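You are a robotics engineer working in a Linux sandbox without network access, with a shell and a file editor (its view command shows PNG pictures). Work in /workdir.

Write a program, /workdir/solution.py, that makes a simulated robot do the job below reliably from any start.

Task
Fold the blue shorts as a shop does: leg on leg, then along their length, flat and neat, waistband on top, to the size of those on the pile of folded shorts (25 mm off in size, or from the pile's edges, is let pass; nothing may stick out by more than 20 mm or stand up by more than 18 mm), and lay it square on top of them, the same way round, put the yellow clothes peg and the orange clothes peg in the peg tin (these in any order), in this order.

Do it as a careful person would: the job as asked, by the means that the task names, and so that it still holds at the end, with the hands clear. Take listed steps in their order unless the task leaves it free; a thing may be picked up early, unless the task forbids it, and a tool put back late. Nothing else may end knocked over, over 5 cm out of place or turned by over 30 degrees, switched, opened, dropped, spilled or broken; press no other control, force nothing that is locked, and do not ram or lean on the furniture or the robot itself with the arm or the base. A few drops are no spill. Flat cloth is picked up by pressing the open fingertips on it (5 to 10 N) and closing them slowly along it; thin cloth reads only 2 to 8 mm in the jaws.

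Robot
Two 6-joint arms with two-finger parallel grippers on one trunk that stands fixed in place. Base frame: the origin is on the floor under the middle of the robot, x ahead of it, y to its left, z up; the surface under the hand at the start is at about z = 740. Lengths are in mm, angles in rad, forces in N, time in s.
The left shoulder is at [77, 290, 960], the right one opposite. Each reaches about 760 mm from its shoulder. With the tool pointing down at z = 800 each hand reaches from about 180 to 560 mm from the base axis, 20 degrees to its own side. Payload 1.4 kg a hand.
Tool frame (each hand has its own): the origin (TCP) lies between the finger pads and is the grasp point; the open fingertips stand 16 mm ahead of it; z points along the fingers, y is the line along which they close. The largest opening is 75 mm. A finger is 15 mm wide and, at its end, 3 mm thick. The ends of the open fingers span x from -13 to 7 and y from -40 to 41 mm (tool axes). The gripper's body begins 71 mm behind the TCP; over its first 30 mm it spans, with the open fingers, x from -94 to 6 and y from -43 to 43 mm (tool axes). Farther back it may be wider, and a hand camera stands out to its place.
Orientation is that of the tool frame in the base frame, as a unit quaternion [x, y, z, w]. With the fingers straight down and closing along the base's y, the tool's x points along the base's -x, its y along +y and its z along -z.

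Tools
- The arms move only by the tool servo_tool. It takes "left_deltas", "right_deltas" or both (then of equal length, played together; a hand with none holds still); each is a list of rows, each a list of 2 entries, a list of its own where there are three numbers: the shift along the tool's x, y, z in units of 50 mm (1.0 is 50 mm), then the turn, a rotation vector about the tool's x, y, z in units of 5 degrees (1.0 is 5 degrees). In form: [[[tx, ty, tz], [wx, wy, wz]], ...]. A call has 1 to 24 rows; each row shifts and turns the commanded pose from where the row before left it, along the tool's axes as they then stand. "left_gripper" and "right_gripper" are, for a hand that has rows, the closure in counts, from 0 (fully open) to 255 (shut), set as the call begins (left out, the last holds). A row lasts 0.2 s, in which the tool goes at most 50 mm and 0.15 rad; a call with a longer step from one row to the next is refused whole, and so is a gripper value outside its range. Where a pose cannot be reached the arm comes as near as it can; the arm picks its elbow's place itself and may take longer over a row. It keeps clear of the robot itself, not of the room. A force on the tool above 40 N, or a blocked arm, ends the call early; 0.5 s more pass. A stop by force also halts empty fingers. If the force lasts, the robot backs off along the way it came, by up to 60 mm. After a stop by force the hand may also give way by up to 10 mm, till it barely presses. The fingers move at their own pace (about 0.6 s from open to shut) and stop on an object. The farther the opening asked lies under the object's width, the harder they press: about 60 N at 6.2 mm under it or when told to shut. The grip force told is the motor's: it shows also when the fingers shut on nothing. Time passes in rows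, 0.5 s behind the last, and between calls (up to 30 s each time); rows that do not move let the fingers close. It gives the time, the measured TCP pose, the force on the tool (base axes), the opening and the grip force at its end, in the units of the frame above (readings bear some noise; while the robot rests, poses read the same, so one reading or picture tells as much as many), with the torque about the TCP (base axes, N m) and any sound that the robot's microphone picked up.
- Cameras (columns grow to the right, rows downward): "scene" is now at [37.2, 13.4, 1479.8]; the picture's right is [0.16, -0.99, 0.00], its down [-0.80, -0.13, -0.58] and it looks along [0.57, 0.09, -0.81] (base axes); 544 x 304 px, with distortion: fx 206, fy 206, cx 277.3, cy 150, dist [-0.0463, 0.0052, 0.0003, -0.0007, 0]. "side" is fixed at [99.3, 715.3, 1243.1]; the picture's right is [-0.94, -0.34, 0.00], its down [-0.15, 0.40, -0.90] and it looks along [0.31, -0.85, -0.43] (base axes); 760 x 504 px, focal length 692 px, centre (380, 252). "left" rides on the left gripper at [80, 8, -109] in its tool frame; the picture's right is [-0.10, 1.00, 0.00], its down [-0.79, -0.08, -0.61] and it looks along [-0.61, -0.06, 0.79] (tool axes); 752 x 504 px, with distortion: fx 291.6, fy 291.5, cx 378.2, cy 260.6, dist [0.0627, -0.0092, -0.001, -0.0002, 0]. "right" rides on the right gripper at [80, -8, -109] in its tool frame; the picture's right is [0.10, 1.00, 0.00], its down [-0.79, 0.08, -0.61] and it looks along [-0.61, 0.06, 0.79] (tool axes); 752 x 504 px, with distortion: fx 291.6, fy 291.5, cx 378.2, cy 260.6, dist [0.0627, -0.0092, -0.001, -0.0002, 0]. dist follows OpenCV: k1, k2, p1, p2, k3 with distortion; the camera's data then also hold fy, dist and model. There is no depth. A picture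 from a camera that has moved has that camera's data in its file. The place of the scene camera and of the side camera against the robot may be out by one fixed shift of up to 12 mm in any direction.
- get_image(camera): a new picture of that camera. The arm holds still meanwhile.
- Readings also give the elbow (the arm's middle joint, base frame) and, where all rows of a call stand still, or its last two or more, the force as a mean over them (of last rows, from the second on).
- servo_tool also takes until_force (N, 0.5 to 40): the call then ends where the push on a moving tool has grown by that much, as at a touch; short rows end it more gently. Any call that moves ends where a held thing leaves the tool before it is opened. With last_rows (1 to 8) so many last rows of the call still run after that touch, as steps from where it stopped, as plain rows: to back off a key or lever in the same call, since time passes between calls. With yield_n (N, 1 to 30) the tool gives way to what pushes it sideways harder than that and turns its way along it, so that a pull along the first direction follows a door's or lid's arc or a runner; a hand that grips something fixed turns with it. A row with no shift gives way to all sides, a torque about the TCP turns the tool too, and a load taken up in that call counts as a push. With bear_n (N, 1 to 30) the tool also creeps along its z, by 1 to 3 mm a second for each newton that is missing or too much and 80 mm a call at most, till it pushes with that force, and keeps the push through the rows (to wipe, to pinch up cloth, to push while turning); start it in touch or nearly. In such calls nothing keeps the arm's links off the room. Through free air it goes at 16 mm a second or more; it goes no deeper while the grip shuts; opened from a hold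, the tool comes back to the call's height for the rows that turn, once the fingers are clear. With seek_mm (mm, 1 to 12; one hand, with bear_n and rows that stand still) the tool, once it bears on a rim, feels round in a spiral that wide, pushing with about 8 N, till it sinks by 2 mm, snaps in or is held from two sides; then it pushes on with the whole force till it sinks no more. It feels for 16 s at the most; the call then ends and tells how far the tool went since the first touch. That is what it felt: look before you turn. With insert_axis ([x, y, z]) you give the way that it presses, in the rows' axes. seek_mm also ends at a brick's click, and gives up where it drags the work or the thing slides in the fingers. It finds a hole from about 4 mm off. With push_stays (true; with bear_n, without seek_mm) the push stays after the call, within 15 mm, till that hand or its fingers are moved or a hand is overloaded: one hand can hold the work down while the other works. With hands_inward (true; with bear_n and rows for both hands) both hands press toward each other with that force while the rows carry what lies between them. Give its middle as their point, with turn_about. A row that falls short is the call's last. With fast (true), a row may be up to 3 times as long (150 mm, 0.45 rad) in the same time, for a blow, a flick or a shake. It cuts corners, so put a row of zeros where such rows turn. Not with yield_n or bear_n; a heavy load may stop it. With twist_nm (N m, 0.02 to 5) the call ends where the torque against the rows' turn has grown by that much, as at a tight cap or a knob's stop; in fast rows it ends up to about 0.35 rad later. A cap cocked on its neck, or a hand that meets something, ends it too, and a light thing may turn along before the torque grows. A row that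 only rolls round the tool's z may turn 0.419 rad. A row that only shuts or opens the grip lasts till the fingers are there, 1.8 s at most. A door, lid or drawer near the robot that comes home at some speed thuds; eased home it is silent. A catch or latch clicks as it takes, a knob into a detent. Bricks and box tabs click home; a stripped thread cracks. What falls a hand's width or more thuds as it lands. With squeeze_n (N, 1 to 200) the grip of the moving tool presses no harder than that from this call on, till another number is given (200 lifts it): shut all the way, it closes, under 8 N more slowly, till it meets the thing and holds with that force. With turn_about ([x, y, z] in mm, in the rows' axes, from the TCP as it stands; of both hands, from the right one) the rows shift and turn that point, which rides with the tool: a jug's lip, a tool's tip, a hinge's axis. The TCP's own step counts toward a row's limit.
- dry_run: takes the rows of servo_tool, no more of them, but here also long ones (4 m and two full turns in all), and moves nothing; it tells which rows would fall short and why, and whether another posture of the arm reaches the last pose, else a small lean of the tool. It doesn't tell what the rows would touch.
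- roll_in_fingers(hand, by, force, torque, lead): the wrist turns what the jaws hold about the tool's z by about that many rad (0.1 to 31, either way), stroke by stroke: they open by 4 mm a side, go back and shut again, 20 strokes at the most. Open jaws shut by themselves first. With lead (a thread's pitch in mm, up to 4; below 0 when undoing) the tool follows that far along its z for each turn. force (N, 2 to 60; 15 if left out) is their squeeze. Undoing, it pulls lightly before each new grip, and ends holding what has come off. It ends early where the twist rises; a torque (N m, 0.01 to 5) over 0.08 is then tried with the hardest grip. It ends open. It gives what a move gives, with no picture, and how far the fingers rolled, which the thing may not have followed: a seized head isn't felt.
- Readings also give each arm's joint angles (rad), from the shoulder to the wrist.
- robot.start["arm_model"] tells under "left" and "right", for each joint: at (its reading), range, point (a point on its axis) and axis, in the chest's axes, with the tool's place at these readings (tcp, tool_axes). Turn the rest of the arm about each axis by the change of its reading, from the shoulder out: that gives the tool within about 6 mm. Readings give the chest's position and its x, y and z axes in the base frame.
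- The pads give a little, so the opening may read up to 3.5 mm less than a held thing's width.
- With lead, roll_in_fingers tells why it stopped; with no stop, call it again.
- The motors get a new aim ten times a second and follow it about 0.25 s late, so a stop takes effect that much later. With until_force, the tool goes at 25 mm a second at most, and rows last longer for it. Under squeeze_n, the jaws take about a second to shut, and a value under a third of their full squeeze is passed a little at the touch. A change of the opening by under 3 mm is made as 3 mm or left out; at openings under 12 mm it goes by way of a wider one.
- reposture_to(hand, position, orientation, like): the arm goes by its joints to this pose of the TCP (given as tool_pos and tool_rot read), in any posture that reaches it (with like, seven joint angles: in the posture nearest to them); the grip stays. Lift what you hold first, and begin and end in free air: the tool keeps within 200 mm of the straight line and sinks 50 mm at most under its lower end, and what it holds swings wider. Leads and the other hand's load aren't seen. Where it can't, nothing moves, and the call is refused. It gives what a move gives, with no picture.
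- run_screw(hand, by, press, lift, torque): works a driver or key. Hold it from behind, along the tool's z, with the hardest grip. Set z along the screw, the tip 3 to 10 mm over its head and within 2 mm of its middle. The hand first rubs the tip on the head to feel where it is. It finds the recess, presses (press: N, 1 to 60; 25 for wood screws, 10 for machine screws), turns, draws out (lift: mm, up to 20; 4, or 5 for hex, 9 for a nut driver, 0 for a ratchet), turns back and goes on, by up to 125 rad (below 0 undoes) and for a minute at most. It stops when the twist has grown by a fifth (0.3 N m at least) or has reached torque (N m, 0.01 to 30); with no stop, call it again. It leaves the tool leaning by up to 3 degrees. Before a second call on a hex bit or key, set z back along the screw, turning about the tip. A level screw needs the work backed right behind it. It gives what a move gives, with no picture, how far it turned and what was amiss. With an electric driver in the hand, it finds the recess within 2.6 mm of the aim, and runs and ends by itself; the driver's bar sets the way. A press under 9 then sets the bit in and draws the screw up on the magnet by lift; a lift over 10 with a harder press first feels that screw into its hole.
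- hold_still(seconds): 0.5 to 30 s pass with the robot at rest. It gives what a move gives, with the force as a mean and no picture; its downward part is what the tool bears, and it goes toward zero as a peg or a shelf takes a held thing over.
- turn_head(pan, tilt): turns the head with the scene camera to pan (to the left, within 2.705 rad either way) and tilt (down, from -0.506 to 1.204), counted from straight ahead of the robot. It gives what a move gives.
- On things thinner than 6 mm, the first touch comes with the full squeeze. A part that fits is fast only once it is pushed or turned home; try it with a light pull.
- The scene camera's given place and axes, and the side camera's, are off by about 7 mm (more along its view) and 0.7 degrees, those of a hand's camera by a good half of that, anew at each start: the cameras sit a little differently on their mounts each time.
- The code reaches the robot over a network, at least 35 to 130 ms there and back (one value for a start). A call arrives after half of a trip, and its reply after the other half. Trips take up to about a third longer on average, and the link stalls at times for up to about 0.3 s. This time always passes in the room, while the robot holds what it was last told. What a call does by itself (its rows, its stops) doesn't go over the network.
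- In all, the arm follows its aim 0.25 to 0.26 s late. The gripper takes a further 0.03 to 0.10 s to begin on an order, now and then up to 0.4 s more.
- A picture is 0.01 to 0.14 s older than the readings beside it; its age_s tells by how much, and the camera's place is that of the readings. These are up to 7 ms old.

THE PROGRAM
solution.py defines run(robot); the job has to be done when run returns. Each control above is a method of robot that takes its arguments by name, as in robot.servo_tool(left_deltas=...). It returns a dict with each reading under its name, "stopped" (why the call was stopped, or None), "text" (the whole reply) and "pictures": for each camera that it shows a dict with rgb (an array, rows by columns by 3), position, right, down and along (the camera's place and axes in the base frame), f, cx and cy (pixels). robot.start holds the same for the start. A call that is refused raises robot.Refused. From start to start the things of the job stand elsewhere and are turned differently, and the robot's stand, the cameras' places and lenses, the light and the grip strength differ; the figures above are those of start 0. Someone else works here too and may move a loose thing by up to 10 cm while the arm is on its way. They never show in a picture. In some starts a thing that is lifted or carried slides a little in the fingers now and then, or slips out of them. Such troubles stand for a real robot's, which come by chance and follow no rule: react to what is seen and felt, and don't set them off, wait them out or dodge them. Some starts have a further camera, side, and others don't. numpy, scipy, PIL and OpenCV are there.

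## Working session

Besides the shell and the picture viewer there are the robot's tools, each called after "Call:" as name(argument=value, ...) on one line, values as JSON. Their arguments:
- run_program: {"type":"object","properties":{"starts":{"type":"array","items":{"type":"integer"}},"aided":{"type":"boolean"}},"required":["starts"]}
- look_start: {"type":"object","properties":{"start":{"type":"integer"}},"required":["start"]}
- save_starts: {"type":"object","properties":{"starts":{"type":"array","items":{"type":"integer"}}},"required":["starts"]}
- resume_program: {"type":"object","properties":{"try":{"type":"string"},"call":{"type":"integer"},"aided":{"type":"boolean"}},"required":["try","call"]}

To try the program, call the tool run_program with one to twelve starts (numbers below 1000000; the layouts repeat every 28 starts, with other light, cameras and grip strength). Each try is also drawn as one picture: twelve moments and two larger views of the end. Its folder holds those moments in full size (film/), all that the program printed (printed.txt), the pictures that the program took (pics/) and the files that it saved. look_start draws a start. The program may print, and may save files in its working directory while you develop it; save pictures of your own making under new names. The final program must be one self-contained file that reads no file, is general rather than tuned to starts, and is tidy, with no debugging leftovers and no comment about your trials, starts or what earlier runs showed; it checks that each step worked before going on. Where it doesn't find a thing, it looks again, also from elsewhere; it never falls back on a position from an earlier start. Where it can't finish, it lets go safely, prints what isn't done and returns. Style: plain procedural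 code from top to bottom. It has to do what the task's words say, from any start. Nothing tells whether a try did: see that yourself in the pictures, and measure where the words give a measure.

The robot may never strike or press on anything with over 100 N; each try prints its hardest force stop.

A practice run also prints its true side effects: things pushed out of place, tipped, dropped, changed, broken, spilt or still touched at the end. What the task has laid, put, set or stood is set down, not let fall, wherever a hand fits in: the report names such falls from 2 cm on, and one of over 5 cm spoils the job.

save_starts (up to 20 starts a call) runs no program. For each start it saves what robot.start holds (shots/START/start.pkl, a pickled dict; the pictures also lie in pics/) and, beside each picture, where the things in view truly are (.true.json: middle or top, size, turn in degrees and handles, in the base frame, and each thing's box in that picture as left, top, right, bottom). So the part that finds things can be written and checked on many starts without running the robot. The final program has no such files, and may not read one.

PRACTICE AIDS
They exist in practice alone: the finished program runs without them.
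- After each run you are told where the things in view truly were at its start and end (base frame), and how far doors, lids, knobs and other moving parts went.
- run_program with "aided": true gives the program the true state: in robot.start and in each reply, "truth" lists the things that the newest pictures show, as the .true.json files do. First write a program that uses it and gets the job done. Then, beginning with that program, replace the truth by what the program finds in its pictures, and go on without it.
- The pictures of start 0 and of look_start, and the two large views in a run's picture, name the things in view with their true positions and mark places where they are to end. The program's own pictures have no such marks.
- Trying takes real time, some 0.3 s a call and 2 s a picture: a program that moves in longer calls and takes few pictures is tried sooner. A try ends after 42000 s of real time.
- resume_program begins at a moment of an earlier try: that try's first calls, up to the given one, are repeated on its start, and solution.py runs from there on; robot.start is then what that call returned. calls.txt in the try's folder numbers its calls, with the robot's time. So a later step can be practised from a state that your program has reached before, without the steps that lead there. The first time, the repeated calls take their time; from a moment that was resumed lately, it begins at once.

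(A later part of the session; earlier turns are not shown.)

```bash
cd /workdir; mkdir -p dev view; cat > dev/summ.py <<'E'
import pickle, json, glob, numpy as np, cv2
for i in range(32):
    s=pickle.load(open(f'shots/{i}/start.pkl','rb'))
    T={}
    for f in glob.glob(f'shots/{i}/pics/*.true.json'):
        for t in json.load(open(f))['things']:
            if 'centre' in t: T[t['name']]=t
    print(i, list(s['pictures']), s['left_tool_pos'], s['right_tool_pos'], s['head pan, tilt'], s['chest position'], s['pictures']['scene']['f'], s['pictures']['left']['f'])
    for n,t in T.items():
        if 'blue' in n and 'shorts' in n: print('   ',n,t['centre'],t['own_corners'],t.get('neck'))
        elif 'shorts' in n or 'peg' in n: print('   ',n,t['centre'],t['size'],t['yaw'])
    print('    others:',[(n,t['centre'][:2]) for n,t in T.items() if 'shorts' not in n and 'peg' not in n][:4])
E
python3 dev/summ.py
python3 - <<'E'
import cv2,numpy as np
for k in range(2):
    ims=[cv2.imread(f'/workdir/shots/{i}/pics/000_scene.png') for i in range(k*16,k*16+16)]
    for j,im in enumerate(ims): cv2.putText(im,str(k*16+j),(5,20),0,0.7,(0,0,255),2)
    cv2.imwrite(f'/workdir/view/scenes{k}.png',np.vstack([np.hstack(ims[r*4:r*4+4]) for r in range(4)]))
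E
```

```text
0 ['scene', 'right', 'left', 'side'] [308.3, 132.5, 1004.1] [350.8, -179.2, 950.5] [0.161, 0.951] [0.1, -0.1, 959.9] 206.0 291.6
    blue shorts [503.0, 260.0, 743.0] [[265.0, -57.0, 746.0], [265.0, 577.0, 746.0], [745.0, 458.0, 747.0], [744.0, 65.0, 750.0]] [745.0, 260.0, 743.0]
    yellow clothes peg [325.0, -98.0, 748.0] [76.0, 23.0, 17.0] -11.0
    orange clothes peg [333.0, -160.0, 748.0] [76.0, 23.0, 17.0] 8.0
    peg tin [324.0, -249.0, 765.0] [104.0, 104.0, 50.0] -90.0
    folded red shorts [547.0, -245.0, 764.0] [317.0, 278.0, 16.0] -89.0
    folded beige shorts [540.0, -239.0, 748.0] [317.0, 278.0, 16.0] -91.0
    others: [('red stopper', [393.0, -445.0]), ('green stopper', [445.0, -445.0]), ('mustard lid', [506.0, -445.0]), ('cruet post', [565.0, -445.0])]
1 ['scene', 'right', 'left', 'side'] [291.6, 163.3, 1016.1] [316.2, -107.4, 951.3] [0.325, 1.084] [0.0, -0.2, 960.1] 264.3 291.6
    blue shorts [503.0, 310.0, 743.0] [[265.0, -7.0, 746.0], [265.0, 627.0, 746.0], [745.0, 508.0, 747.0], [744.0, 115.0, 750.0]] [745.0, 310.0, 743.0]
    yellow clothes peg [370.0, -46.0, 748.0] [76.0, 23.0, 17.0] -35.0
    orange clothes peg [353.0, -119.0, 748.0] [76.0, 23.0, 17.0] -5.0
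    peg tin [327.0, -240.0, 765.0] [104.0, 104.0, 50.0] -105.0
    folded red shorts [599.0, -162.0, 764.0] [317.0, 278.0, 16.0] -91.0
    folded beige shorts [593.0, -157.0, 748.0] [317.0, 278.0, 16.0] -93.0
    others: [('red stopper', [393.0, -395.0]), ('green stopper', [445.0, -395.0]), ('mustard lid', [506.0, -395.0]), ('cruet post', [565.0, -395.0])]
2 ['scene', 'right', 'left', 'side'] [283.7, 175.5, 991.3] [321.5, -78.6, 951.4] [0.089, 1.112] [0.1, -0.1, 960.1] 206.0 291.6
    blue shorts [503.0, 310.0, 743.0] [[265.0, -7.0, 746.0], [265.0, 627.0, 746.0], [745.0, 508.0, 747.0], [744.0, 115.0, 750.0]] [745.0, 310.0, 743.0]
    yellow clothes peg [286.0, -30.0, 748.0] [76.0, 23.0, 17.0] -8.0
    orange clothes peg [262.0, -114.0, 748.0] [76.0, 23.0, 17.0] -134.0
    peg tin [351.0, -243.0, 765.0] [104.0, 104.0, 50.0] -67.0
    folded red shorts [589.0, -171.0, 764.0] [317.0, 278.0, 16.0] -85.0
    folded beige shorts [583.0, -166.0, 748.0] [317.0, 278.0, 16.0] -87.0
    others: [('red stopper', [393.0, -395.0]), ('green stopper', [445.0, -395.0]), ('mustard lid', [506.0, -395.0]), ('cruet post', [565.0, -395.0])]
3 ['scene', 'right', 'left', 'side'] [312.1, 118.6, 950.7] [337.5, -203.4, 950.4] [0.227, 1.122] [0.0, 0.0, 960.0] 233.5 291.6
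    blue shorts [503.0, 210.0, 743.0] [[265.0, -107.0, 746.0], [265.0, 527.0, 746.0], [745.0, 408.0, 747.0], [744.0, 15.0, 750.0]] [745.0, 210.0, 743.0]
    yellow clothes peg [245.0, -189.0, 748.0] [76.0, 23.0, 17.0] 70.0
    orange clothes peg [386.0, -197.0, 748.0] [76.0, 23.0, 17.0] 7.0
    peg tin [403.0, -329.0, 765.0] [104.0, 104.0, 50.0] -86.0
    folded red shorts [640.0, -256.0, 764.0] [317.0, 278.0, 16.0] -87.0
    folded beige shorts [633.0, -250.0, 748.0] [317.0, 278.0, 16.0] -90.0
    others: [('red stopper', [393.0, -495.0]), ('green stopper', [445.0, -495.0]), ('mustard lid', [506.0, -495.0]), ('cruet post', [565.0, -495.0])]
4 ['scene', 'right', 'left', 'side'] [263.6, 59.9, 973.5] [307.6, -247.3, 984.0] [0.061, 1.141] [-0.2, 0.1, 960.0] 227.9 291.6
    blue shorts [453.0, 210.0, 743.0] [[215.0, -107.0, 746.0], [215.0, 527.0, 746.0], [695.0, 408.0, 747.0], [694.0, 15.0, 750.0]] [695.0, 210.0, 743.0]
    yellow clothes peg [272.0, -158.0, 748.0] [76.0, 23.0, 17.0] 1.0
    orange clothes peg [240.0, -222.0, 748.0] [76.0, 23.0, 17.0] -7.0
    peg tin [261.0, -343.0, 765.0] [104.0, 104.0, 50.0] -100.0
    folded red shorts [507.0, -280.0, 764.0] [317.0, 278.0, 16.0] -92.0
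    folded beige shorts [501.0, -274.0, 748.0] [317.0, 278.0, 16.0] -94.0
    others: [('red stopper', [343.0, -495.0]), ('green stopper', [395.0, -495.0]), ('mustard lid', [456.0, -495.0]), ('cruet post', [515.0, -495.0])]
5 ['scene', 'right', 'left', 'side'] [293.2, 157.8, 999.3] [306.3, -127.5, 951.6] [0.361, 1.105] [0.1, -0.1, 959.9] 218.8 291.6
    blue shorts [503.0, 260.0, 743.0] [[265.0, -57.0, 746.0], [265.0, 577.0, 746.0], [745.0, 458.0, 747.0], [744.0, 65.0, 750.0]] [745.0, 260.0, 743.0]
    yellow clothes peg [318.0, -84.0, 748.0] [76.0, 23.0, 17.0] 16.0
    orange clothes peg [300.0, -142.0, 748.0] [76.0, 23.0, 17.0] 10.0
    peg tin [367.0, -267.0, 765.0] [104.0, 104.0, 50.0] -98.0
    folded red shorts [618.0, -214.0, 764.0] [317.0, 278.0, 16.0] -84.0
    folded beige shorts [612.0, -209.0, 748.0] [317.0, 278.0, 16.0] -87.0
    others: [('red stopper', [393.0, -445.0]), ('green stopper', [445.0, -445.0]), ('mustard lid', [506.0, -445.0]), ('cruet post', [565.0, -445.0])]
6 ['scene', 'right', 'left', 'side'] [312.1, 114.4, 951.4] [327.9, -220.4, 949.9] [0.175, 1.065] [0.0, -0.1, 960.1] 229.3 291.6
    blue shorts [553.0, 210.0, 743.0] [[315.0, -107.0, 746.0], [315.0, 527.0, 746.0], [795.0, 408.0, 747.0], [794.0, 15.0, 750.0]] [795.0, 210.0, 743.0]
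    yellow clothes peg [296.0, -163.0, 748.0] [76.0, 23.0, 17.0] 95.0
    orange clothes peg [389.0, -164.0, 748.0] [76.0, 23.0, 17.0] 31.0
    peg tin [358.0, -329.0, 765.0] [104.0, 104.0, 50.0] -77.0
    folded red shorts [622.0, -274.0, 764.0] [317.0, 278.0, 16.0] -87.0
    folded beige shorts [615.0, -268.0, 748.0] [317.0, 278.0, 16.0] -90.0
    others: [('red stopper', [443.0, -495.0]), ('green stopper', [495.0, -495.0]), ('mustard lid', [556.0, -495.0]), ('cruet post', [615.0, -495.0])]
7 ['scene', 'right', 'left', 'side'] [313.8, 105.7, 951.6] [288.0, -167.1, 983.3] [0.279, 1.051] [0.1, 0.2, 960.0] 216.0 291.6
    blue shorts [503.0, 210.0, 743.0] [[265.0, -107.0, 746.0], [265.0, 527.0, 746.0], [745.0, 408.0, 747.0], [744.0, 15.0, 750.0]] [745.0, 210.0, 743.0]
    yellow clothes peg [345.0, -135.0, 748.0] [76.0, 23.0, 17.0] -162.0
    orange clothes peg [349.0, -202.0, 748.0] [76.0, 23.0, 17.0] -13.0
    peg tin [363.0, -318.0, 765.0] [104.0, 104.0, 50.0] -57.0
    folded red shorts [614.0, -254.0, 764.0] [317.0, 278.0, 16.0] -85.0
    folded beige shorts [607.0, -249.0, 748.0] [317.0, 278.0, 16.0] -87.0
    others: [('red stopper', [393.0, -495.0]), ('green stopper', [445.0, -495.0]), ('mustard lid', [506.0, -495.0])]
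8 ['scene', 'right', 'left', 'side'] [272.3, 26.0, 952.4] [304.2, -249.8, 949.8] [0.267, 1.162] [0.0, -0.2, 960.1] 261.2 291.6
    blue shorts [403.0, 210.0, 743.0] [[165.0, -107.0, 746.0], [165.0, 527.0, 746.0], [645.0, 408.0, 747.0], [644.0, 15.0, 750.0]] [645.0, 210.0, 743.0]
    yellow clothes peg [211.0, -161.0, 748.0] [76.0, 23.0, 17.0] 6.0
    orange clothes peg [258.0, -270.0, 748.0] [76.0, 23.0, 17.0] 8.0
    peg tin [229.0, -360.0, 765.0] [104.0, 104.0, 50.0] -89.0
    folded red shorts [482.0, -279.0, 764.0] [317.0, 278.0, 16.0] -91.0
    folded beige shorts [476.0, -274.0, 748.0] [317.0, 278.0, 16.0] -94.0
    others: [('red stopper', [293.0, -495.0]), ('green stopper', [345.0, -495.0]), ('mustard lid', [406.0, -495.0]), ('cruet post', [465.0, -495.0])]
9 ['scene', 'right', 'left', 'side'] [323.6, 70.7, 953.0] [325.6, -220.7, 993.4] [0.038, 1.145] [-0.0, 0.0, 960.0] 225.9 291.6
    blue shorts [453.0, 210.0, 743.0] [[215.0, -107.0, 746.0], [215.0, 527.0, 746.0], [695.0, 408.0, 747.0], [694.0, 15.0, 750.0]] [695.0, 210.0, 743.0]
    yellow clothes peg [256.0, -135.0, 748.0] [76.0, 23.0, 17.0] -13.0
    orange clothes peg [363.0, -168.0, 748.0] [76.0, 23.0, 17.0] 34.0
    peg tin [344.0, -357.0, 765.0] [104.0, 104.0, 50.0] -104.0
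    folded red shorts [614.0, -248.0, 764.0] [317.0, 278.0, 16.0] -88.0
    folded beige shorts [607.0, -243.0, 748.0] [317.0, 278.0, 16.0] -90.0
    others: [('red stopper', [343.0, -495.0]), ('green stopper', [395.0, -495.0]), ('mustard lid', [456.0, -495.0]), ('cruet post', [515.0, -495.0])]
10 ['scene', 'right', 'left', 'side'] [321.7, 75.6, 952.8] [313.0, -239.3, 950.0] [0.269, 1.101] [-0.1, 0.0, 960.0] 256.5 291.6
    blue shorts [553.0, 160.0, 743.0] [[315.0, -157.0, 746.0], [315.0, 477.0, 746.0], [795.0, 358.0, 747.0], [794.0, -35.0, 750.0]] [795.0, 160.0, 743.0]
    yellow clothes peg [377.0, -183.0, 748.0] [76.0, 23.0, 17.0] 7.0
    orange clothes peg [320.0, -256.0, 748.0] [76.0, 23.0, 17.0] 3.0
    peg tin [443.0, -288.0, 765.0] [104.0, 104.0, 50.0] -108.0
    folded red shorts [683.0, -305.0, 764.0] [317.0, 278.0, 16.0] -87.0
    folded beige shorts [677.0, -300.0, 748.0] [317.0, 278.0, 16.0] -89.0
    others: [('red stopper', [443.0, -545.0]), ('green stopper', [495.0, -545.0]), ('mustard lid', [556.0, -545.0])]
11 ['scene', 'right', 'left', 'side'] [270.2, 41.0, 952.7] [350.4, -285.0, 951.0] [0.098, 1.04] [-0.1, 0.0, 960.1] 273.2 291.6
    blue shorts [553.0, 160.0, 743.0] [[315.0, -157.0, 746.0], [315.0, 477.0, 746.0], [795.0, 358.0, 747.0], [794.0, -35.0, 750.0]] [795.0, 160.0, 743.0]
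    yellow clothes peg [382.0, -192.0, 748.0] [76.0, 23.0, 17.0] -15.0
    orange clothes peg [402.0, -269.0, 748.0] [76.0, 23.0, 17.0] 25.0
    peg tin [405.0, -388.0, 765.0] [104.0, 104.0, 50.0] -102.0
    folded red shorts [659.0, -338.0, 764.0] [317.0, 278.0, 16.0] -93.0
    folded beige shorts [653.0, -332.0, 748.0] [317.0, 278.0, 16.0] -95.0
    others: [('red stopper', [443.0, -545.0]), ('green stopper', [495.0, -545.0]), ('mustard lid', [556.0, -545.0]), ('cruet post', [615.0, -545.0])]
12 ['scene', 'right', 'left', 'side'] [267.8, 60.6, 987.4] [349.2, -180.1, 951.1] [0.192, 1.059] [-0.0, -0.1, 959.9] 231.4 291.6
    blue shorts [553.0, 210.0, 743.0] [[315.0, -107.0, 746.0], [315.0, 527.0, 746.0], [795.0, 408.0, 747.0], [794.0, 15.0, 750.0]] [795.0, 210.0, 743.0]
    yellow clothes peg [371.0, -149.0, 748.0] [76.0, 23.0, 17.0] 10.0
    orange clothes peg [354.0, -221.0, 748.0] [76.0, 23.0, 17.0] -1.0
    peg tin [377.0, -335.0, 765.0] [104.0, 104.0, 50.0] -98.0
    folded red shorts [598.0, -293.0, 764.0] [317.0, 278.0, 16.0] -87.0
    folded beige shorts [592.0, -288.0, 748.0] [317.0, 278.0, 16.0] -90.0
    others: [('red stopper', [443.0, -495.0]), ('green stopper', [495.0, -495.0]), ('mustard lid', [556.0, -495.0]), ('cruet post', [615.0, -495.0])]
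13 ['scene', 'right', 'left', 'side'] [340.9, 201.4, 978.6] [315.9, -107.1, 950.8] [0.339, 1.107] [-0.0, -0.0, 960.0] 236.9 291.6
    blue shorts [503.0, 260.0, 743.0] [[265.0, -57.0, 746.0], [265.0, 577.0, 746.0], [745.0, 458.0, 747.0], [744.0, 65.0, 750.0]] [745.0, 260.0, 743.0]
    yellow clothes peg [308.0, -74.0, 748.0] [76.0, 23.0, 17.0] -1.0
    orange clothes peg [308.0, -130.0, 748.0] [76.0, 23.0, 17.0] 4.0
    peg tin [340.0, -263.0, 765.0] [104.0, 104.0, 50.0] -88.0
    folded red shorts [565.0, -228.0, 764.0] [317.0, 278.0, 16.0] -86.0
    folded beige shorts [558.0, -222.0, 748.0] [317.0, 278.0, 16.0] -88.0
    others: [('red stopper', [393.0, -445.0]), ('green stopper', [445.0, -445.0]), ('mustard lid', [506.0, -445.0]), ('cruet post', [565.0, -445.0])]
14 ['scene', 'right', 'left', 'side'] [283.6, 176.1, 1011.6] [275.4, -442.8, 992.5] [0.625, 1.201] [-0.1, -0.1, 959.9] 204.7 291.6
    blue shorts [503.0, 310.0, 743.0] [[265.0, -7.0, 746.0], [265.0, 627.0, 746.0], [745.0, 508.0, 747.0], [744.0, 115.0, 750.0]] [745.0, 310.0, 743.0]
    yellow clothes peg [344.0, -61.0, 748.0] [76.0, 23.0, 17.0] 2.0
    orange clothes peg [351.0, -130.0, 748.0] [76.0, 23.0, 17.0] 9.0
    peg tin [363.0, -247.0, 765.0] [104.0, 104.0, 50.0] -93.0
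    others: [('red stopper', [393.0, -395.0]), ('mustard pot', [385.0, -505.0]), ('green stopper', [445.0, -395.0]), ('blue liner', [385.0, -585.0])]
15 ['scene', 'right', 'left', 'side'] [264.3, 57.4, 980.2] [367.5, -282.1, 950.9] [0.164, 1.089] [0.0, 0.0, 960.1] 257.3 291.6
    blue shorts [453.0, 210.0, 743.0] [[215.0, -107.0, 746.0], [215.0, 527.0, 746.0], [695.0, 408.0, 747.0], [694.0, 15.0, 750.0]] [695.0, 210.0, 743.0]
    yellow clothes peg [283.0, -146.0, 748.0] [76.0, 23.0, 17.0] 12.0
    orange clothes peg [248.0, -207.0, 748.0] [76.0, 23.0, 17.0] -1.0
    peg tin [262.0, -349.0, 765.0] [104.0, 104.0, 50.0] -106.0
    folded red shorts [509.0, -272.0, 764.0] [317.0, 278.0, 16.0] -90.0
    folded beige shorts [503.0, -266.0, 748.0] [317.0, 278.0, 16.0] -93.0
    others: [('red stopper', [343.0, -495.0]), ('green stopper', [395.0, -495.0]), ('mustard lid', [456.0, -495.0]), ('cruet post', [515.0, -495.0])]
16 ['scene', 'right', 'left', 'side'] [323.7, 70.5, 953.9] [242.5, -485.7, 1017.9] [0.332, 0.965] [0.1, 0.1, 959.9] 248.6 291.6
    blue shorts [553.0, 210.0, 743.0] [[315.0, -107.0, 746.0], [315.0, 527.0, 746.0], [795.0, 408.0, 747.0], [794.0, 15.0, 750.0]] [795.0, 210.0, 743.0]
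    yellow clothes peg [346.0, -133.0, 748.0] [76.0, 23.0, 17.0] -8.0
    orange clothes peg [451.0, -217.0, 748.0] [76.0, 23.0, 17.0] 26.0
    peg tin [423.0, -335.0, 765.0] [104.0, 104.0, 50.0] -122.0
    others: [('red stopper', [443.0, -495.0]), ('green stopper', [495.0, -495.0]), ('mustard pot', [435.0, -605.0]), ('blue liner', [435.0, -685.0])]
17 ['scene', 'right', 'left', 'side'] [265.9, 52.2, 953.3] [320.9, -233.3, 1002.0] [0.133, 1.087] [0.0, -0.0, 959.9] 219.7 291.6
    blue shorts [503.0, 210.0, 743.0] [[265.0, -107.0, 746.0], [265.0, 527.0, 746.0], [745.0, 408.0, 747.0], [744.0, 15.0, 750.0]] [745.0, 210.0, 743.0]
    yellow clothes peg [293.0, -154.0, 748.0] [76.0, 23.0, 17.0] 13.0
    orange clothes peg [361.0, -244.0, 748.0] [76.0, 23.0, 17.0] -18.0
    peg tin [338.0, -357.0, 765.0] [104.0, 104.0, 50.0] -105.0
    folded red shorts [622.0, -278.0, 764.0] [317.0, 278.0, 16.0] -87.0
    folded beige shorts [616.0, -273.0, 748.0] [317.0, 278.0, 16.0] -90.0
    others: [('red stopper', [393.0, -495.0]), ('green stopper', [445.0, -495.0]), ('mustard lid', [506.0, -495.0]), ('cruet post', [565.0, -495.0])]
18 ['scene', 'right', 'left', 'side'] [314.0, 118.6, 950.9] [321.1, -229.4, 950.3] [0.19, 1.101] [0.1, -0.0, 960.0] 230.2 291.6
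    blue shorts [503.0, 210.0, 743.0] [[265.0, -107.0, 746.0], [265.0, 527.0, 746.0], [745.0, 408.0, 747.0], [744.0, 15.0, 750.0]] [745.0, 210.0, 743.0]
    yellow clothes peg [399.0, -128.0, 748.0] [76.0, 23.0, 17.0] 13.0
    orange clothes peg [285.0, -215.0, 748.0] [76.0, 23.0, 17.0] -9.0
    peg tin [381.0, -323.0, 765.0] [104.0, 104.0, 50.0] -57.0
    folded red shorts [621.0, -246.0, 764.0] [317.0, 278.0, 16.0] -87.0
    folded beige shorts [615.0, -241.0, 748.0] [317.0, 278.0, 16.0] -90.0
    others: [('red stopper', [393.0, -495.0]), ('green stopper', [445.0, -495.0]), ('mustard lid', [506.0, -495.0]), ('cruet post', [565.0, -495.0])]
19 ['scene', 'right', 'left', 'side'] [356.7, 174.0, 951.3] [351.3, -175.0, 950.9] [0.251, 0.948] [0.0, 0.1, 960.0] 208.5 291.6
    blue shorts [503.0, 260.0, 743.0] [[265.0, -57.0, 746.0], [265.0, 577.0, 746.0], [745.0, 458.0, 747.0], [744.0, 65.0, 750.0]] [745.0, 260.0, 743.0]
    yellow clothes peg [347.0, -91.0, 748.0] [76.0, 23.0, 17.0] -3.0
    orange clothes peg [337.0, -153.0, 748.0] [76.0, 23.0, 17.0] -22.0
    peg tin [404.0, -246.0, 765.0] [104.0, 104.0, 50.0] -89.0
    folded red shorts [630.0, -233.0, 764.0] [317.0, 278.0, 16.0] -92.0
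    folded beige shorts [624.0, -227.0, 748.0] [317.0, 278.0, 16.0] -94.0
    others: [('red stopper', [393.0, -445.0]), ('green stopper', [445.0, -445.0]), ('mustard lid', [506.0, -445.0]), ('cruet post', [565.0, -445.0])]
20 ['scene', 'right', 'left', 'side'] [356.1, 174.1, 951.9] [306.4, -129.9, 972.4] [0.353, 1.119] [0.1, 0.1, 959.9] 220.4 291.6
    blue shorts [503.0, 260.0, 743.0] [[265.0, -57.0, 746.0], [265.0, 577.0, 746.0], [745.0, 458.0, 747.0], [744.0, 65.0, 750.0]] [745.0, 260.0, 743.0]
    yellow clothes peg [321.0, -96.0, 748.0] [76.0, 23.0, 17.0] 6.0
    orange clothes peg [406.0, -152.0, 748.0] [76.0, 23.0, 17.0] -1.0
    peg tin [335.0, -281.0, 765.0] [104.0, 104.0, 50.0] -58.0
    folded red shorts [662.0, -234.0, 764.0] [317.0, 278.0, 16.0] -95.0
    folded beige shorts [656.0, -228.0, 748.0] [317.0, 278.0, 16.0] -97.0
    others: [('red stopper', [393.0, -445.0]), ('green stopper', [445.0, -445.0]), ('mustard lid', [506.0, -445.0]), ('cruet post', [565.0, -445.0])]
21 ['scene', 'right', 'left', 'side'] [312.0, 126.9, 949.9] [328.1, -218.0, 951.0] [0.143, 0.984] [0.2, -0.0, 960.1] 264.8 291.6
    blue shorts [553.0, 210.0, 743.0] [[315.0, -107.0, 746.0], [315.0, 527.0, 746.0], [795.0, 408.0, 747.0], [794.0, 15.0, 750.0]] [795.0, 210.0, 743.0]
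    yellow clothes peg [351.0, -143.0, 748.0] [76.0, 23.0, 17.0] 14.0
    orange clothes peg [392.0, -205.0, 748.0] [76.0, 23.0, 17.0] -17.0
    peg tin [353.0, -331.0, 765.0] [104.0, 104.0, 50.0] -83.0
    folded red shorts [611.0, -267.0, 764.0] [317.0, 278.0, 16.0] -88.0
    folded beige shorts [604.0, -262.0, 748.0] [317.0, 278.0, 16.0] -90.0
    others: [('red stopper', [443.0, -495.0]), ('green stopper', [495.0, -495.0]), ('mustard lid', [556.0, -495.0]), ('cruet post', [615.0, -495.0])]
22 ['scene', 'right', 'left', 'side'] [314.8, 105.9, 986.1] [373.4, -236.7, 950.5] [0.108, 1.086] [0.1, 0.2, 960.0] 238.0 291.6
    blue shorts [503.0, 210.0, 743.0] [[265.0, -107.0, 746.0], [265.0, 527.0, 746.0], [745.0, 408.0, 747.0], [744.0, 15.0, 750.0]] [745.0, 210.0, 743.0]
    yellow clothes peg [304.0, -153.0, 748.0] [76.0, 23.0, 17.0] 7.0
    orange clothes peg [344.0, -215.0, 748.0] [76.0, 23.0, 17.0] 18.0
    peg tin [329.0, -354.0, 765.0] [104.0, 104.0, 50.0] -87.0
    folded red shorts [550.0, -271.0, 764.0] [317.0, 278.0, 16.0] -88.0
    folded beige shorts [543.0, -265.0, 748.0] [317.0, 278.0, 16.0] -90.0
    others: [('red stopper', [393.0, -495.0]), ('green stopper', [445.0, -495.0]), ('mustard lid', [506.0, -495.0]), ('cruet post', [565.0, -495.0])]
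23 ['scene', 'right', 'left', 'side'] [301.4, 143.9, 1003.8] [313.1, -109.3, 989.8] [0.176, 1.175] [-0.0, 0.0, 960.1] 218.3 291.6
    blue shorts [453.0, 260.0, 743.0] [[215.0, -57.0, 746.0], [215.0, 577.0, 746.0], [695.0, 458.0, 747.0], [694.0, 65.0, 750.0]] [695.0, 260.0, 743.0]
    yellow clothes peg [313.0, -75.0, 748.0] [76.0, 23.0, 17.0] -7.0
    orange clothes peg [245.0, -159.0, 748.0] [76.0, 23.0, 17.0] -74.0
    peg tin [247.0, -277.0, 765.0] [104.0, 104.0, 50.0] -85.0
    folded red shorts [519.0, -234.0, 764.0] [317.0, 278.0, 16.0] -87.0
    folded beige shorts [513.0, -229.0, 748.0] [317.0, 278.0, 16.0] -90.0
    others: [('red stopper', [343.0, -445.0]), ('green stopper', [395.0, -445.0]), ('mustard lid', [456.0, -445.0]), ('cruet post', [515.0, -445.0])]
24 ['scene', 'right', 'left', 'side'] [352.2, 255.5, 951.0] [358.8, -471.5, 952.0] [-0.005, 0.929] [0.1, -0.1, 959.9] 216.2 291.6
    blue shorts [503.0, 360.0, 743.0] [[265.0, 43.0, 746.0], [265.0, 677.0, 746.0], [745.0, 558.0, 747.0], [744.0, 165.0, 750.0]] [745.0, 360.0, 743.0]
    yellow clothes peg [353.0, -9.0, 748.0] [76.0, 23.0, 17.0] 8.0
    orange clothes peg [346.0, -113.0, 748.0] [76.0, 23.0, 17.0] -15.0
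    peg tin [398.0, -229.0, 765.0] [104.0, 104.0, 50.0] -83.0
    others: [('mustard pot', [385.0, -455.0]), ('blue liner', [385.0, -535.0]), ('red stopper', [393.0, -345.0]), ('green stopper', [445.0, -345.0])]
25 ['scene', 'right', 'left', 'side'] [371.7, 219.3, 951.2] [316.8, -96.3, 952.1] [0.552, 0.977] [0.0, 0.1, 960.1] 225.0 291.6
    blue shorts [503.0, 310.0, 743.0] [[265.0, -7.0, 746.0], [265.0, 627.0, 746.0], [745.0, 508.0, 747.0], [744.0, 115.0, 750.0]] [745.0, 310.0, 743.0]
    yellow clothes peg [426.0, -88.0, 748.0] [76.0, 23.0, 17.0] -3.0
    orange clothes peg [291.0, -36.0, 748.0] [76.0, 23.0, 17.0] 1.0
    peg tin [365.0, -240.0, 765.0] [104.0, 104.0, 50.0] -115.0
    folded red shorts [630.0, -174.0, 764.0] [317.0, 278.0, 16.0] -86.0
    folded beige shorts [623.0, -169.0, 748.0] [317.0, 278.0, 16.0] -89.0
    others: [('red stopper', [393.0, -395.0]), ('green stopper', [445.0, -395.0]), ('mustard lid', [506.0, -395.0]), ('cruet post', [565.0, -395.0])]
26 ['scene', 'right', 'left', 'side'] [266.4, 46.6, 953.3] [297.9, -256.7, 949.8] [0.183, 1.087] [-0.0, -0.2, 960.0] 221.3 291.6
    blue shorts [553.0, 160.0, 743.0] [[315.0, -157.0, 746.0], [315.0, 477.0, 746.0], [795.0, 358.0, 747.0], [794.0, -35.0, 750.0]] [795.0, 160.0, 743.0]
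    yellow clothes peg [354.0, -192.0, 748.0] [76.0, 23.0, 17.0] 18.0
    orange clothes peg [316.0, -262.0, 748.0] [76.0, 23.0, 17.0] -164.0
    peg tin [383.0, -371.0, 765.0] [104.0, 104.0, 50.0] -91.0
    folded red shorts [614.0, -321.0, 764.0] [317.0, 278.0, 16.0] -91.0
    folded beige shorts [608.0, -315.0, 748.0] [317.0, 278.0, 16.0] -93.0
    others: [('red stopper', [443.0, -545.0]), ('green stopper', [495.0, -545.0]), ('mustard lid', [556.0, -545.0])]
27 ['scene', 'right', 'left', 'side'] [265.0, 71.1, 985.4] [333.7, -208.8, 951.0] [0.168, 1.093] [0.0, -0.0, 960.1] 273.1 291.6
    blue shorts [503.0, 210.0, 743.0] [[265.0, -107.0, 746.0], [265.0, 527.0, 746.0], [745.0, 408.0, 747.0], [744.0, 15.0, 750.0]] [745.0, 210.0, 743.0]
    yellow clothes peg [326.0, -130.0, 748.0] [76.0, 23.0, 17.0] -4.0
    orange clothes peg [331.0, -222.0, 748.0] [76.0, 23.0, 17.0] -4.0
    peg tin [334.0, -337.0, 765.0] [104.0, 104.0, 50.0] -116.0
    folded red shorts [571.0, -278.0, 764.0] [317.0, 278.0, 16.0] -90.0
    folded beige shorts [564.0, -273.0, 748.0] [317.0, 278.0, 16.0] -92.0
    others: [('red stopper', [393.0, -495.0]), ('green stopper', [445.0, -495.0]), ('mustard lid', [506.0, -495.0]), ('cruet post', [565.0, -495.0])]
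28 ['scene', 'right', 'left', 'side'] [315.3, 108.3, 951.3] [313.6, -108.6, 950.7] [0.358, 1.1] [0.1, -0.1, 960.0] 275.3 291.6
    blue shorts [503.0, 260.0, 743.0] [[265.0, -57.0, 746.0], [265.0, 577.0, 746.0], [745.0, 458.0, 747.0], [744.0, 65.0, 750.0]] [745.0, 260.0, 743.0]
    yellow clothes peg [325.0, -98.0, 748.0] [76.0, 23.0, 17.0] -11.0
    orange clothes peg [333.0, -160.0, 748.0] [76.0, 23.0, 17.0] 8.0
    peg tin [324.0, -249.0, 765.0] [104.0, 104.0, 50.0] -90.0
    folded red shorts [547.0, -245.0, 764.0] [317.0, 278.0, 16.0] -89.0
    folded beige shorts [540.0, -239.0, 748.0] [317.0, 278.0, 16.0] -91.0
    others: [('red stopper', [393.0, -445.0]), ('green stopper', [445.0, -445.0]), ('mustard lid', [506.0, -445.0]), ('cruet post', [565.0, -445.0])]
29 ['scene', 'right', 'left', 'side'] [328.9, 222.2, 990.0] [324.4, -77.7, 951.3] [0.408, 1.115] [0.0, 0.2, 960.1] 259.8 291.6
    blue shorts [503.0, 310.0, 743.0] [[265.0, -7.0, 746.0], [265.0, 627.0, 746.0], [745.0, 508.0, 747.0], [744.0, 115.0, 750.0]] [745.0, 310.0, 743.0]
    yellow clothes peg [370.0, -46.0, 748.0] [76.0, 23.0, 17.0] -35.0
    orange clothes peg [353.0, -119.0, 748.0] [76.0, 23.0, 17.0] -5.0
    peg tin [327.0, -240.0, 765.0] [104.0, 104.0, 50.0] -105.0
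    folded red shorts [599.0, -162.0, 764.0] [317.0, 278.0, 16.0] -91.0
    folded beige shorts [593.0, -157.0, 748.0] [317.0, 278.0, 16.0] -93.0
    others: [('red stopper', [393.0, -395.0]), ('green stopper', [445.0, -395.0]), ('mustard lid', [506.0, -395.0]), ('cruet post', [565.0, -395.0])]
30 ['scene', 'right', 'left', 'side'] [278.4, 184.5, 1007.2] [254.8, -91.9, 1018.2] [0.33, 1.11] [0.1, -0.1, 960.1] 269.0 291.6
    blue shorts [503.0, 310.0, 743.0] [[265.0, -7.0, 746.0], [265.0, 627.0, 746.0], [745.0, 508.0, 747.0], [744.0, 115.0, 750.0]] [745.0, 310.0, 743.0]
    yellow clothes peg [286.0, -30.0, 748.0] [76.0, 23.0, 17.0] -8.0
    orange clothes peg [262.0, -114.0, 748.0] [76.0, 23.0, 17.0] -134.0
    peg tin [351.0, -243.0, 765.0] [104.0, 104.0, 50.0] -67.0
    folded red shorts [589.0, -171.0, 764.0] [317.0, 278.0, 16.0] -85.0
    folded beige shorts [583.0, -166.0, 748.0] [317.0, 278.0, 16.0] -88.0
    others: [('red stopper', [393.0, -395.0]), ('green stopper', [445.0, -395.0])]
31 ['scene', 'right', 'left', 'side'] [316.2, 101.1, 951.2] [347.8, -184.5, 950.5] [0.227, 1.127] [-0.1, 0.2, 960.0] 245.4 291.6
    blue shorts [503.0, 210.0, 743.0] [[265.0, -107.0, 746.0], [265.0, 527.0, 746.0], [745.0, 408.0, 747.0], [744.0, 15.0, 750.0]] [745.0, 210.0, 743.0]
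    yellow clothes peg [245.0, -189.0, 748.0] [76.0, 23.0, 17.0] 70.0
    orange clothes peg [386.0, -197.0, 748.0] [76.0, 23.0, 17.0] 7.0
    peg tin [403.0, -329.0, 765.0] [104.0, 104.0, 50.0] -86.0
    folded red shorts [640.0, -256.0, 764.0] [317.0, 278.0, 16.0] -87.0
    folded beige shorts [633.0, -250.0, 748.0] [317.0, 278.0, 16.0] -90.0
    others: [('red stopper', [393.0, -495.0]), ('green stopper', [445.0, -495.0]), ('mustard lid', [506.0, -495.0]), ('cruet post', [565.0, -495.0])]
```

View /workdir/view/scenes0.png

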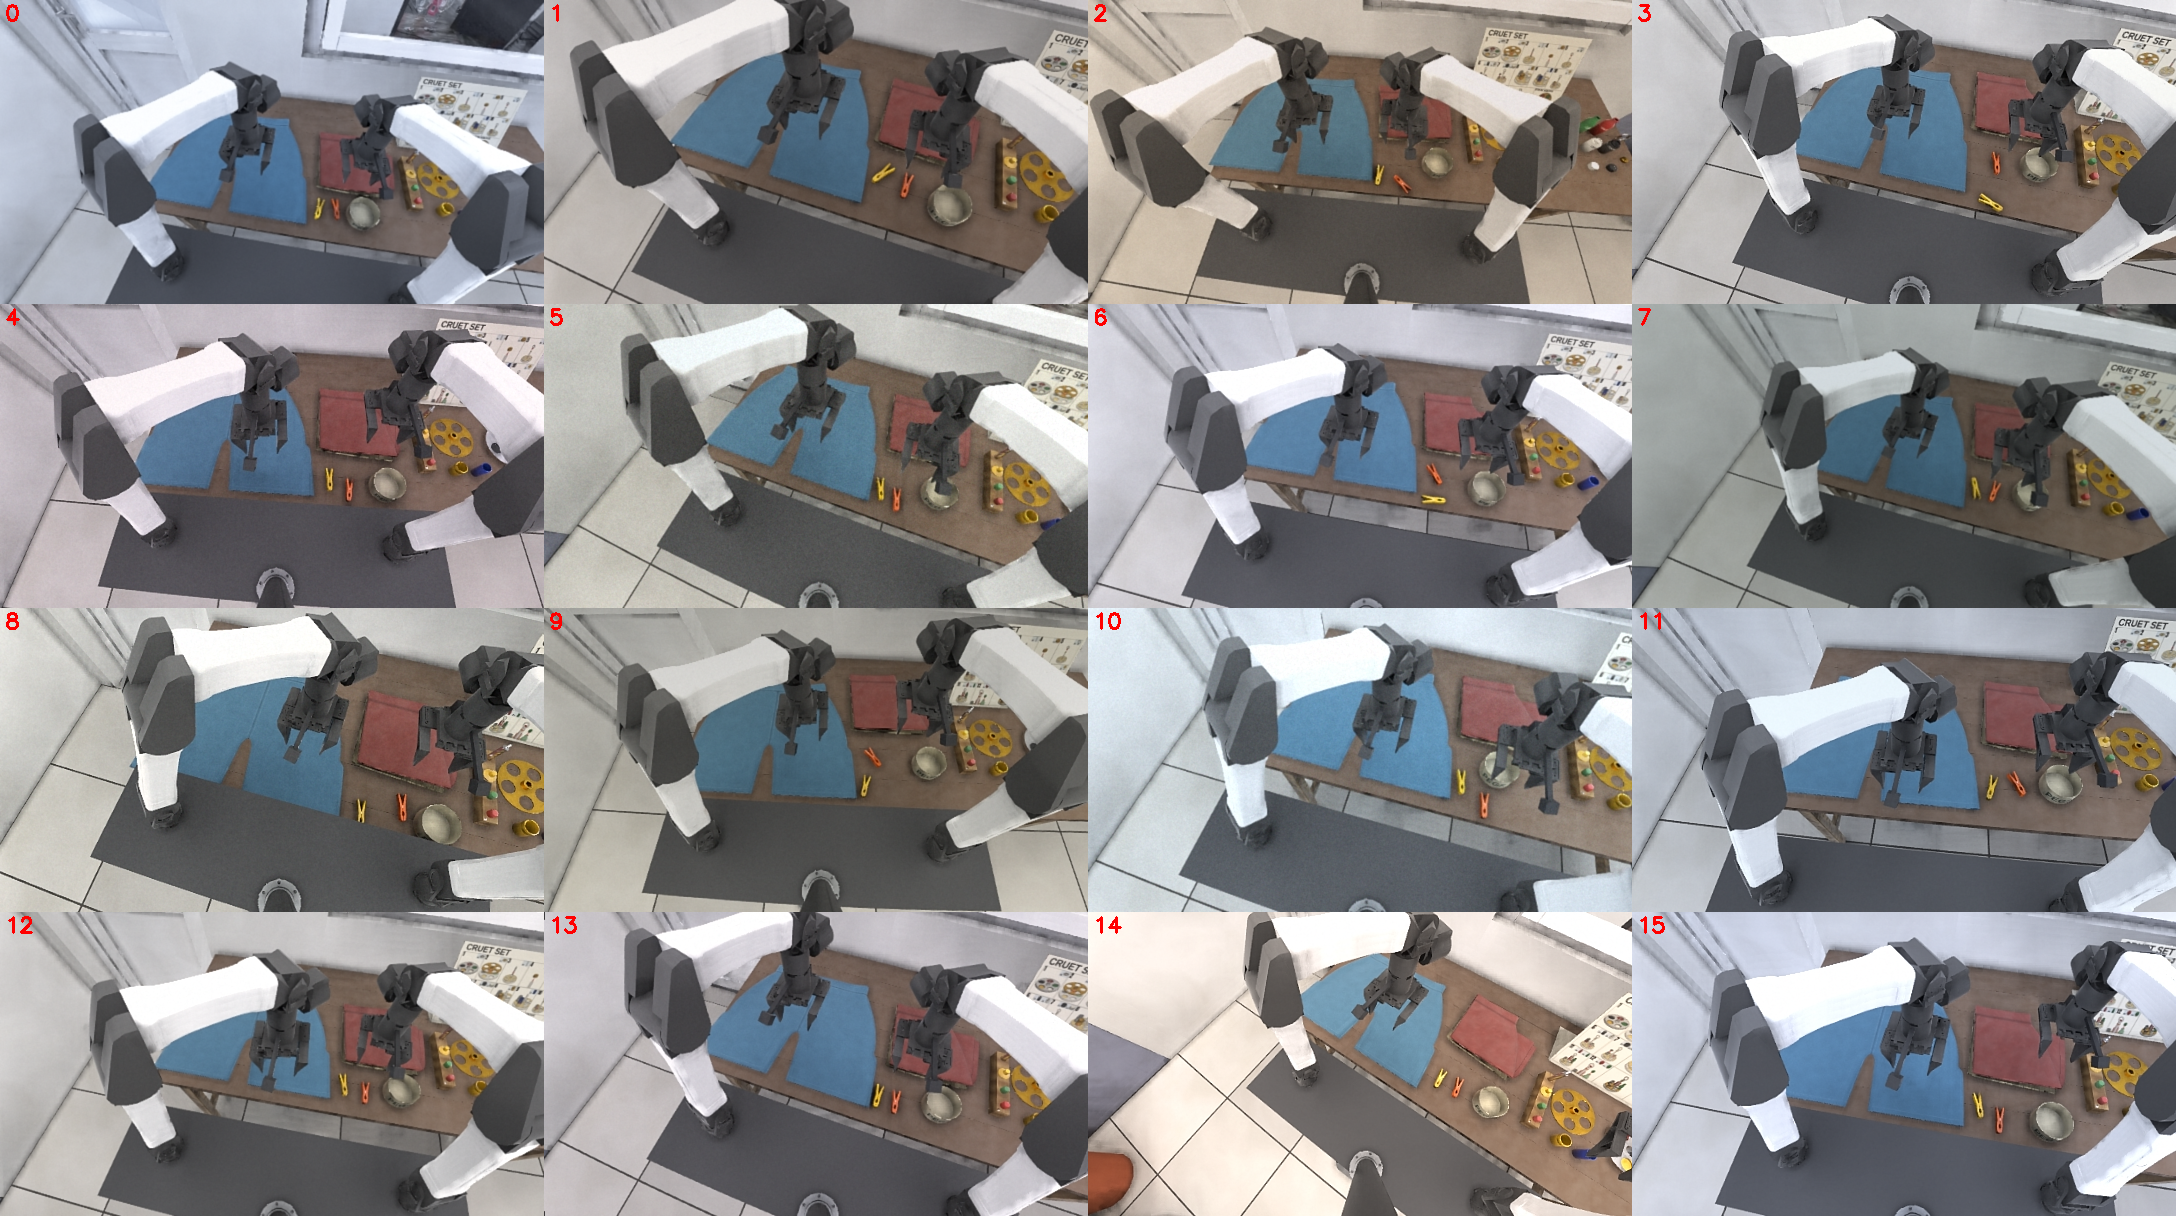

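```bash
cd /workdir; cat > dev/cam.py <<'E'
import numpy as np, cv2, pickle, json, glob
def project(p, P):
    P=np.asarray(P,float); d=P-np.asarray(p['position'])
    x=d@np.asarray(p['right']); y=d@np.asarray(p['down']); z=d@np.asarray(p['along'])
    zz=np.where(z>1,z,np.nan)
    x=x/zz; y=y/zz
    if 'dist' in p:
        k1,k2,p1,p2,k3=p['dist']; r2=x*x+y*y
        g=1+k1*r2+k2*r2*r2+k3*r2**3
        g=np.where(r2<3.2,g,np.nan)
        x,y=x*g+2*p1*x*y+p2*(r2+2*x*x), y*g+p1*(r2+2*y*y)+2*p2*x*y
    return np.stack([p['f']*x+p['cx'], p.get('fy',p['f'])*y+p['cy']],-1)
def ortho(p, z=742, x0=100,x1=950,y0=-600,y1=750,res=1.0):
    X,Y=np.meshgrid(np.arange(x1,x0,-res),np.arange(y1,y0,-res),indexing='ij')
    uv=project(p,np.stack([X,Y,np.full_like(X,z)],-1)).astype(np.float32)
    uv=np.nan_to_num(uv,nan=-10)
    return cv2.remap(p['rgb'],uv[...,0],uv[...,1],cv2.INTER_CUBIC)
def grid(im,x0=100,x1=950,y0=-600,y1=750,res=1.0,step=100):
    im=im.copy()
    for x in range(int(np.ceil(x0/step)*step),int(x1),step):
        r=int((x1-x)/res); cv2.line(im,(0,r),(12,r),(255,255,0),1); cv2.putText(im,str(x),(14,r+4),0,0.4,(255,255,0),1)
        for y in range(int(np.ceil(y0/step)*step),int(y1),step):
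            c=int((y1-y)/res); cv2.drawMarker(im,(c,r),(255,255,0),cv2.MARKER_CROSS,5,1)
    for y in range(int(np.ceil(y0/step)*step),int(y1),step):
        c=int((y1-y)/res); cv2.putText(im,str(y),(c-12,12),0,0.4,(255,255,0),1)
    return im
def load(i): return pickle.load(open(f'/workdir/shots/{i}/start.pkl','rb'))
def truth(i):
    T={}
    for f in glob.glob(f'/workdir/shots/{i}/pics/*.true.json'):
        for t in json.load(open(f))['things']:
            if 'centre' in t: T[t['name']]=t
    return T
def save(name,rgb): cv2.imwrite(f'/workdir/view/{name}.png',cv2.cvtColor(rgb,cv2.COLOR_RGB2BGR))
def loadpic(path):
    p=json.load(open(path[:-4]+'.json')); p['rgb']=cv2.cvtColor(cv2.imread(path),cv2.COLOR_BGR2RGB)
    for k in ('position','right','down','along'): p[k]=np.array(p[k])
    return p
E
cd dev; python3 -c "
from cam import *
s=load(14)
save('o14',grid(ortho(s['pictures']['scene'])))
save('s14',s['pictures']['side']['rgb'])
"
```

```text
(no output)
```

View /workdir/view/o14.png

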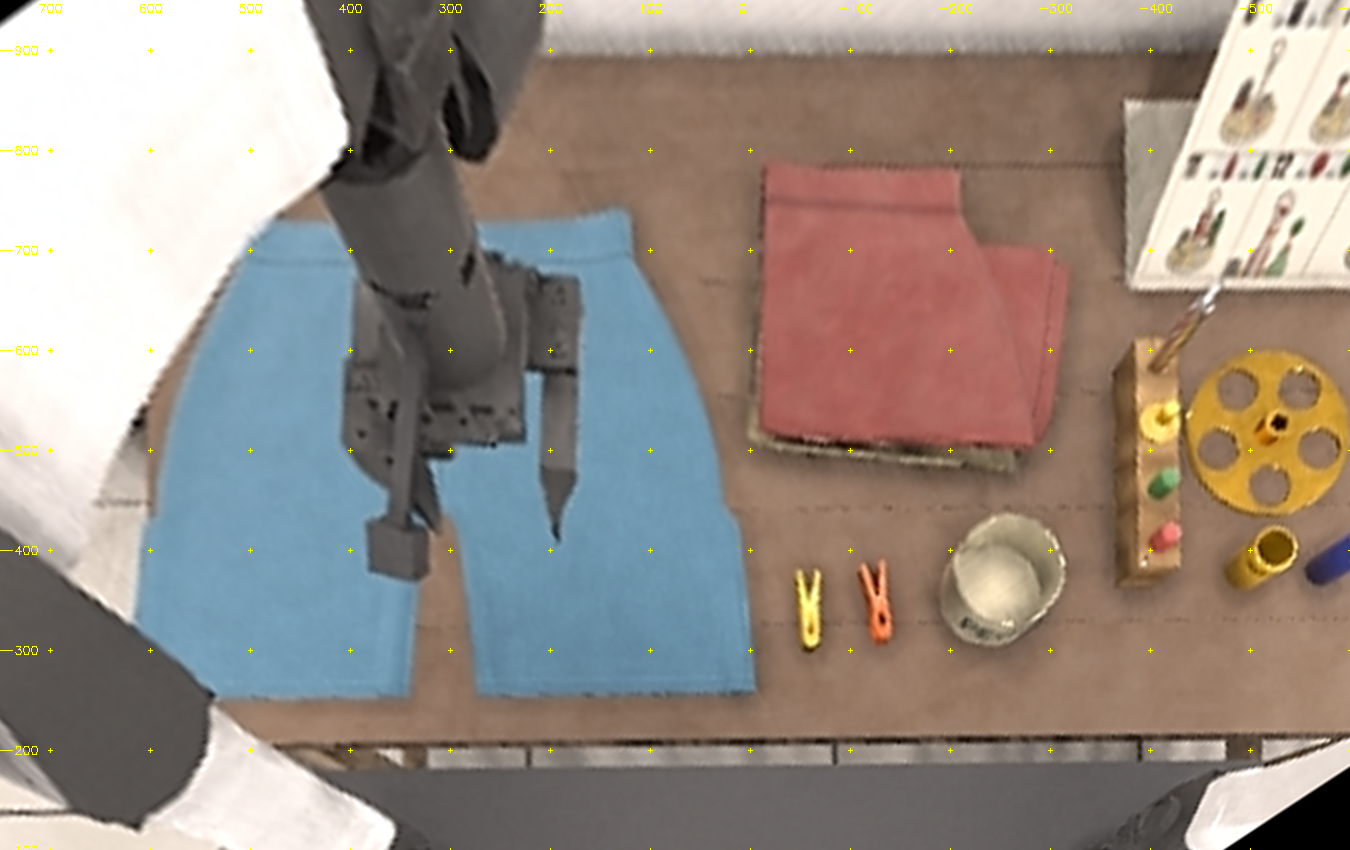

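View /workdir/view/s14.png

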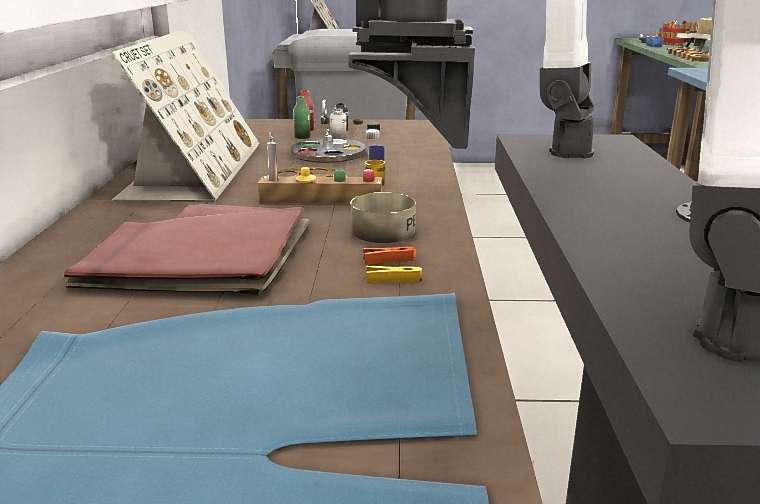

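```bash
cd /workdir/dev; which gcc g++ cc clang tcc rustc go; python3 -c "import numba" ; cat > kin.py <<'E'
import numpy as np
from scipy.spatial.transform import Rotation as Rot
from cam import load
def fk(m,q,chest=np.array([0,0,960.])):
    R=np.eye(3); t=np.zeros(3); pts=[]; axs=[]
    for i in range(7):
        a=np.array(m['axis'][i]); p=np.array(m['point'][i])
        pts.append(R@p+t+chest); axs.append(R@a)
        if i==2: continue
        a=a/np.linalg.norm(a)
        Ri=Rot.from_rotvec(a*(q[i]-m['at'][i])).as_matrix()
        t=t+R@(p-Ri@p); R=R@Ri
    return R@np.array(m['tcp'])+t+chest, R@np.array(m['tool_axes']).T, np.array(pts), np.array(axs)
if __name__=='__main__':
    np.set_printoptions(precision=3,suppress=True)
    for i in (0,5):
      s=load(i)
      for h in ('left','right'):
        m=s['arm_model'][h]
        p,R,pts,axs=fk(m,[0,0,0,0,0,np.pi/2,0]); print(h,p,'\n',R,'\n',np.hstack([pts,axs]))
E
python3 kin.py | head -30
```

```text
left [  64.133  300.06  1709.287] 
 [[ 1. -0.  0.]
 [ 0.  1.  0.]
 [-0.  0.  1.]] 
 [[  60.     300.     919.1      0.       0.      -1.   ]
 [  80.032  299.969  960.      -0.       1.       0.   ]
 [  80.032  299.969  960.       0.       0.       0.   ]
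 [  80.029  299.941 1223.974   -0.       1.      -0.   ]
 [  20.05   299.928 1468.971   -0.       1.       0.   ]
 [ -19.441  299.962 1542.974   -1.      -0.       0.   ]
 [  20.018  300.008 1578.279   -0.      -0.      -1.   ]]
right [  63.953 -300.074 1709.363] 
 [[ 1. -0. -0.]
 [ 0.  1. -0.]
 [ 0.  0.  1.]] 
 [[  60.    -300.     919.1      0.       0.       1.   ]
 [  79.992 -299.956  960.      -0.       1.       0.   ]
 [  79.992 -299.956  960.       0.       0.       0.   ]
 [  79.948 -299.981 1224.033   -0.       1.      -0.   ]
 [  19.909 -299.952 1469.073   -0.       1.      -0.   ]
 [ -19.544 -299.961 1543.069    1.       0.       0.   ]
 [  19.92  -300.047 1578.373   -0.      -0.       1.   ]]
left [  63.995  300.022 1709.388] 
 [[ 1.  0.  0.]
 [-0.  1.  0.]
 [-0. -0.  1.]] 
 [[  60.     300.     919.1      0.       0.      -1.   ]
 [  79.991  299.924  960.      -0.       1.       0.   ]
 [  79.991  299.924  960.       0.       0.       0.   ]
 [  79.97   299.943 1224.029   -0.       1.       0.   ]which: no gcc in (/usr/local/sbin:/usr/local/bin:/usr/sbin:/usr/bin:/sbin:/bin)
which: no g++ in (/usr/local/sbin:/usr/local/bin:/usr/sbin:/usr/bin:/sbin:/bin)
which: no cc in (/usr/local/sbin:/usr/local/bin:/usr/sbin:/usr/bin:/sbin:/bin)
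which: no clang in (/usr/local/sbin:/usr/local/bin:/usr/sbin:/usr/bin:/sbin:/bin)
which: no tcc in (/usr/local/sbin:/usr/local/bin:/usr/sbin:/usr/bin:/sbin:/bin)
which: no rustc in (/usr/local/sbin:/usr/local/bin:/usr/sbin:/usr/bin:/sbin:/bin)
which: no go in (/usr/local/sbin:/usr/local/bin:/usr/sbin:/usr/bin:/sbin:/bin)
Traceback (most recent call last):
  File "<string>", line 1, in <module>
    import numba
ModuleNotFoundError: No module named 'numba'
```

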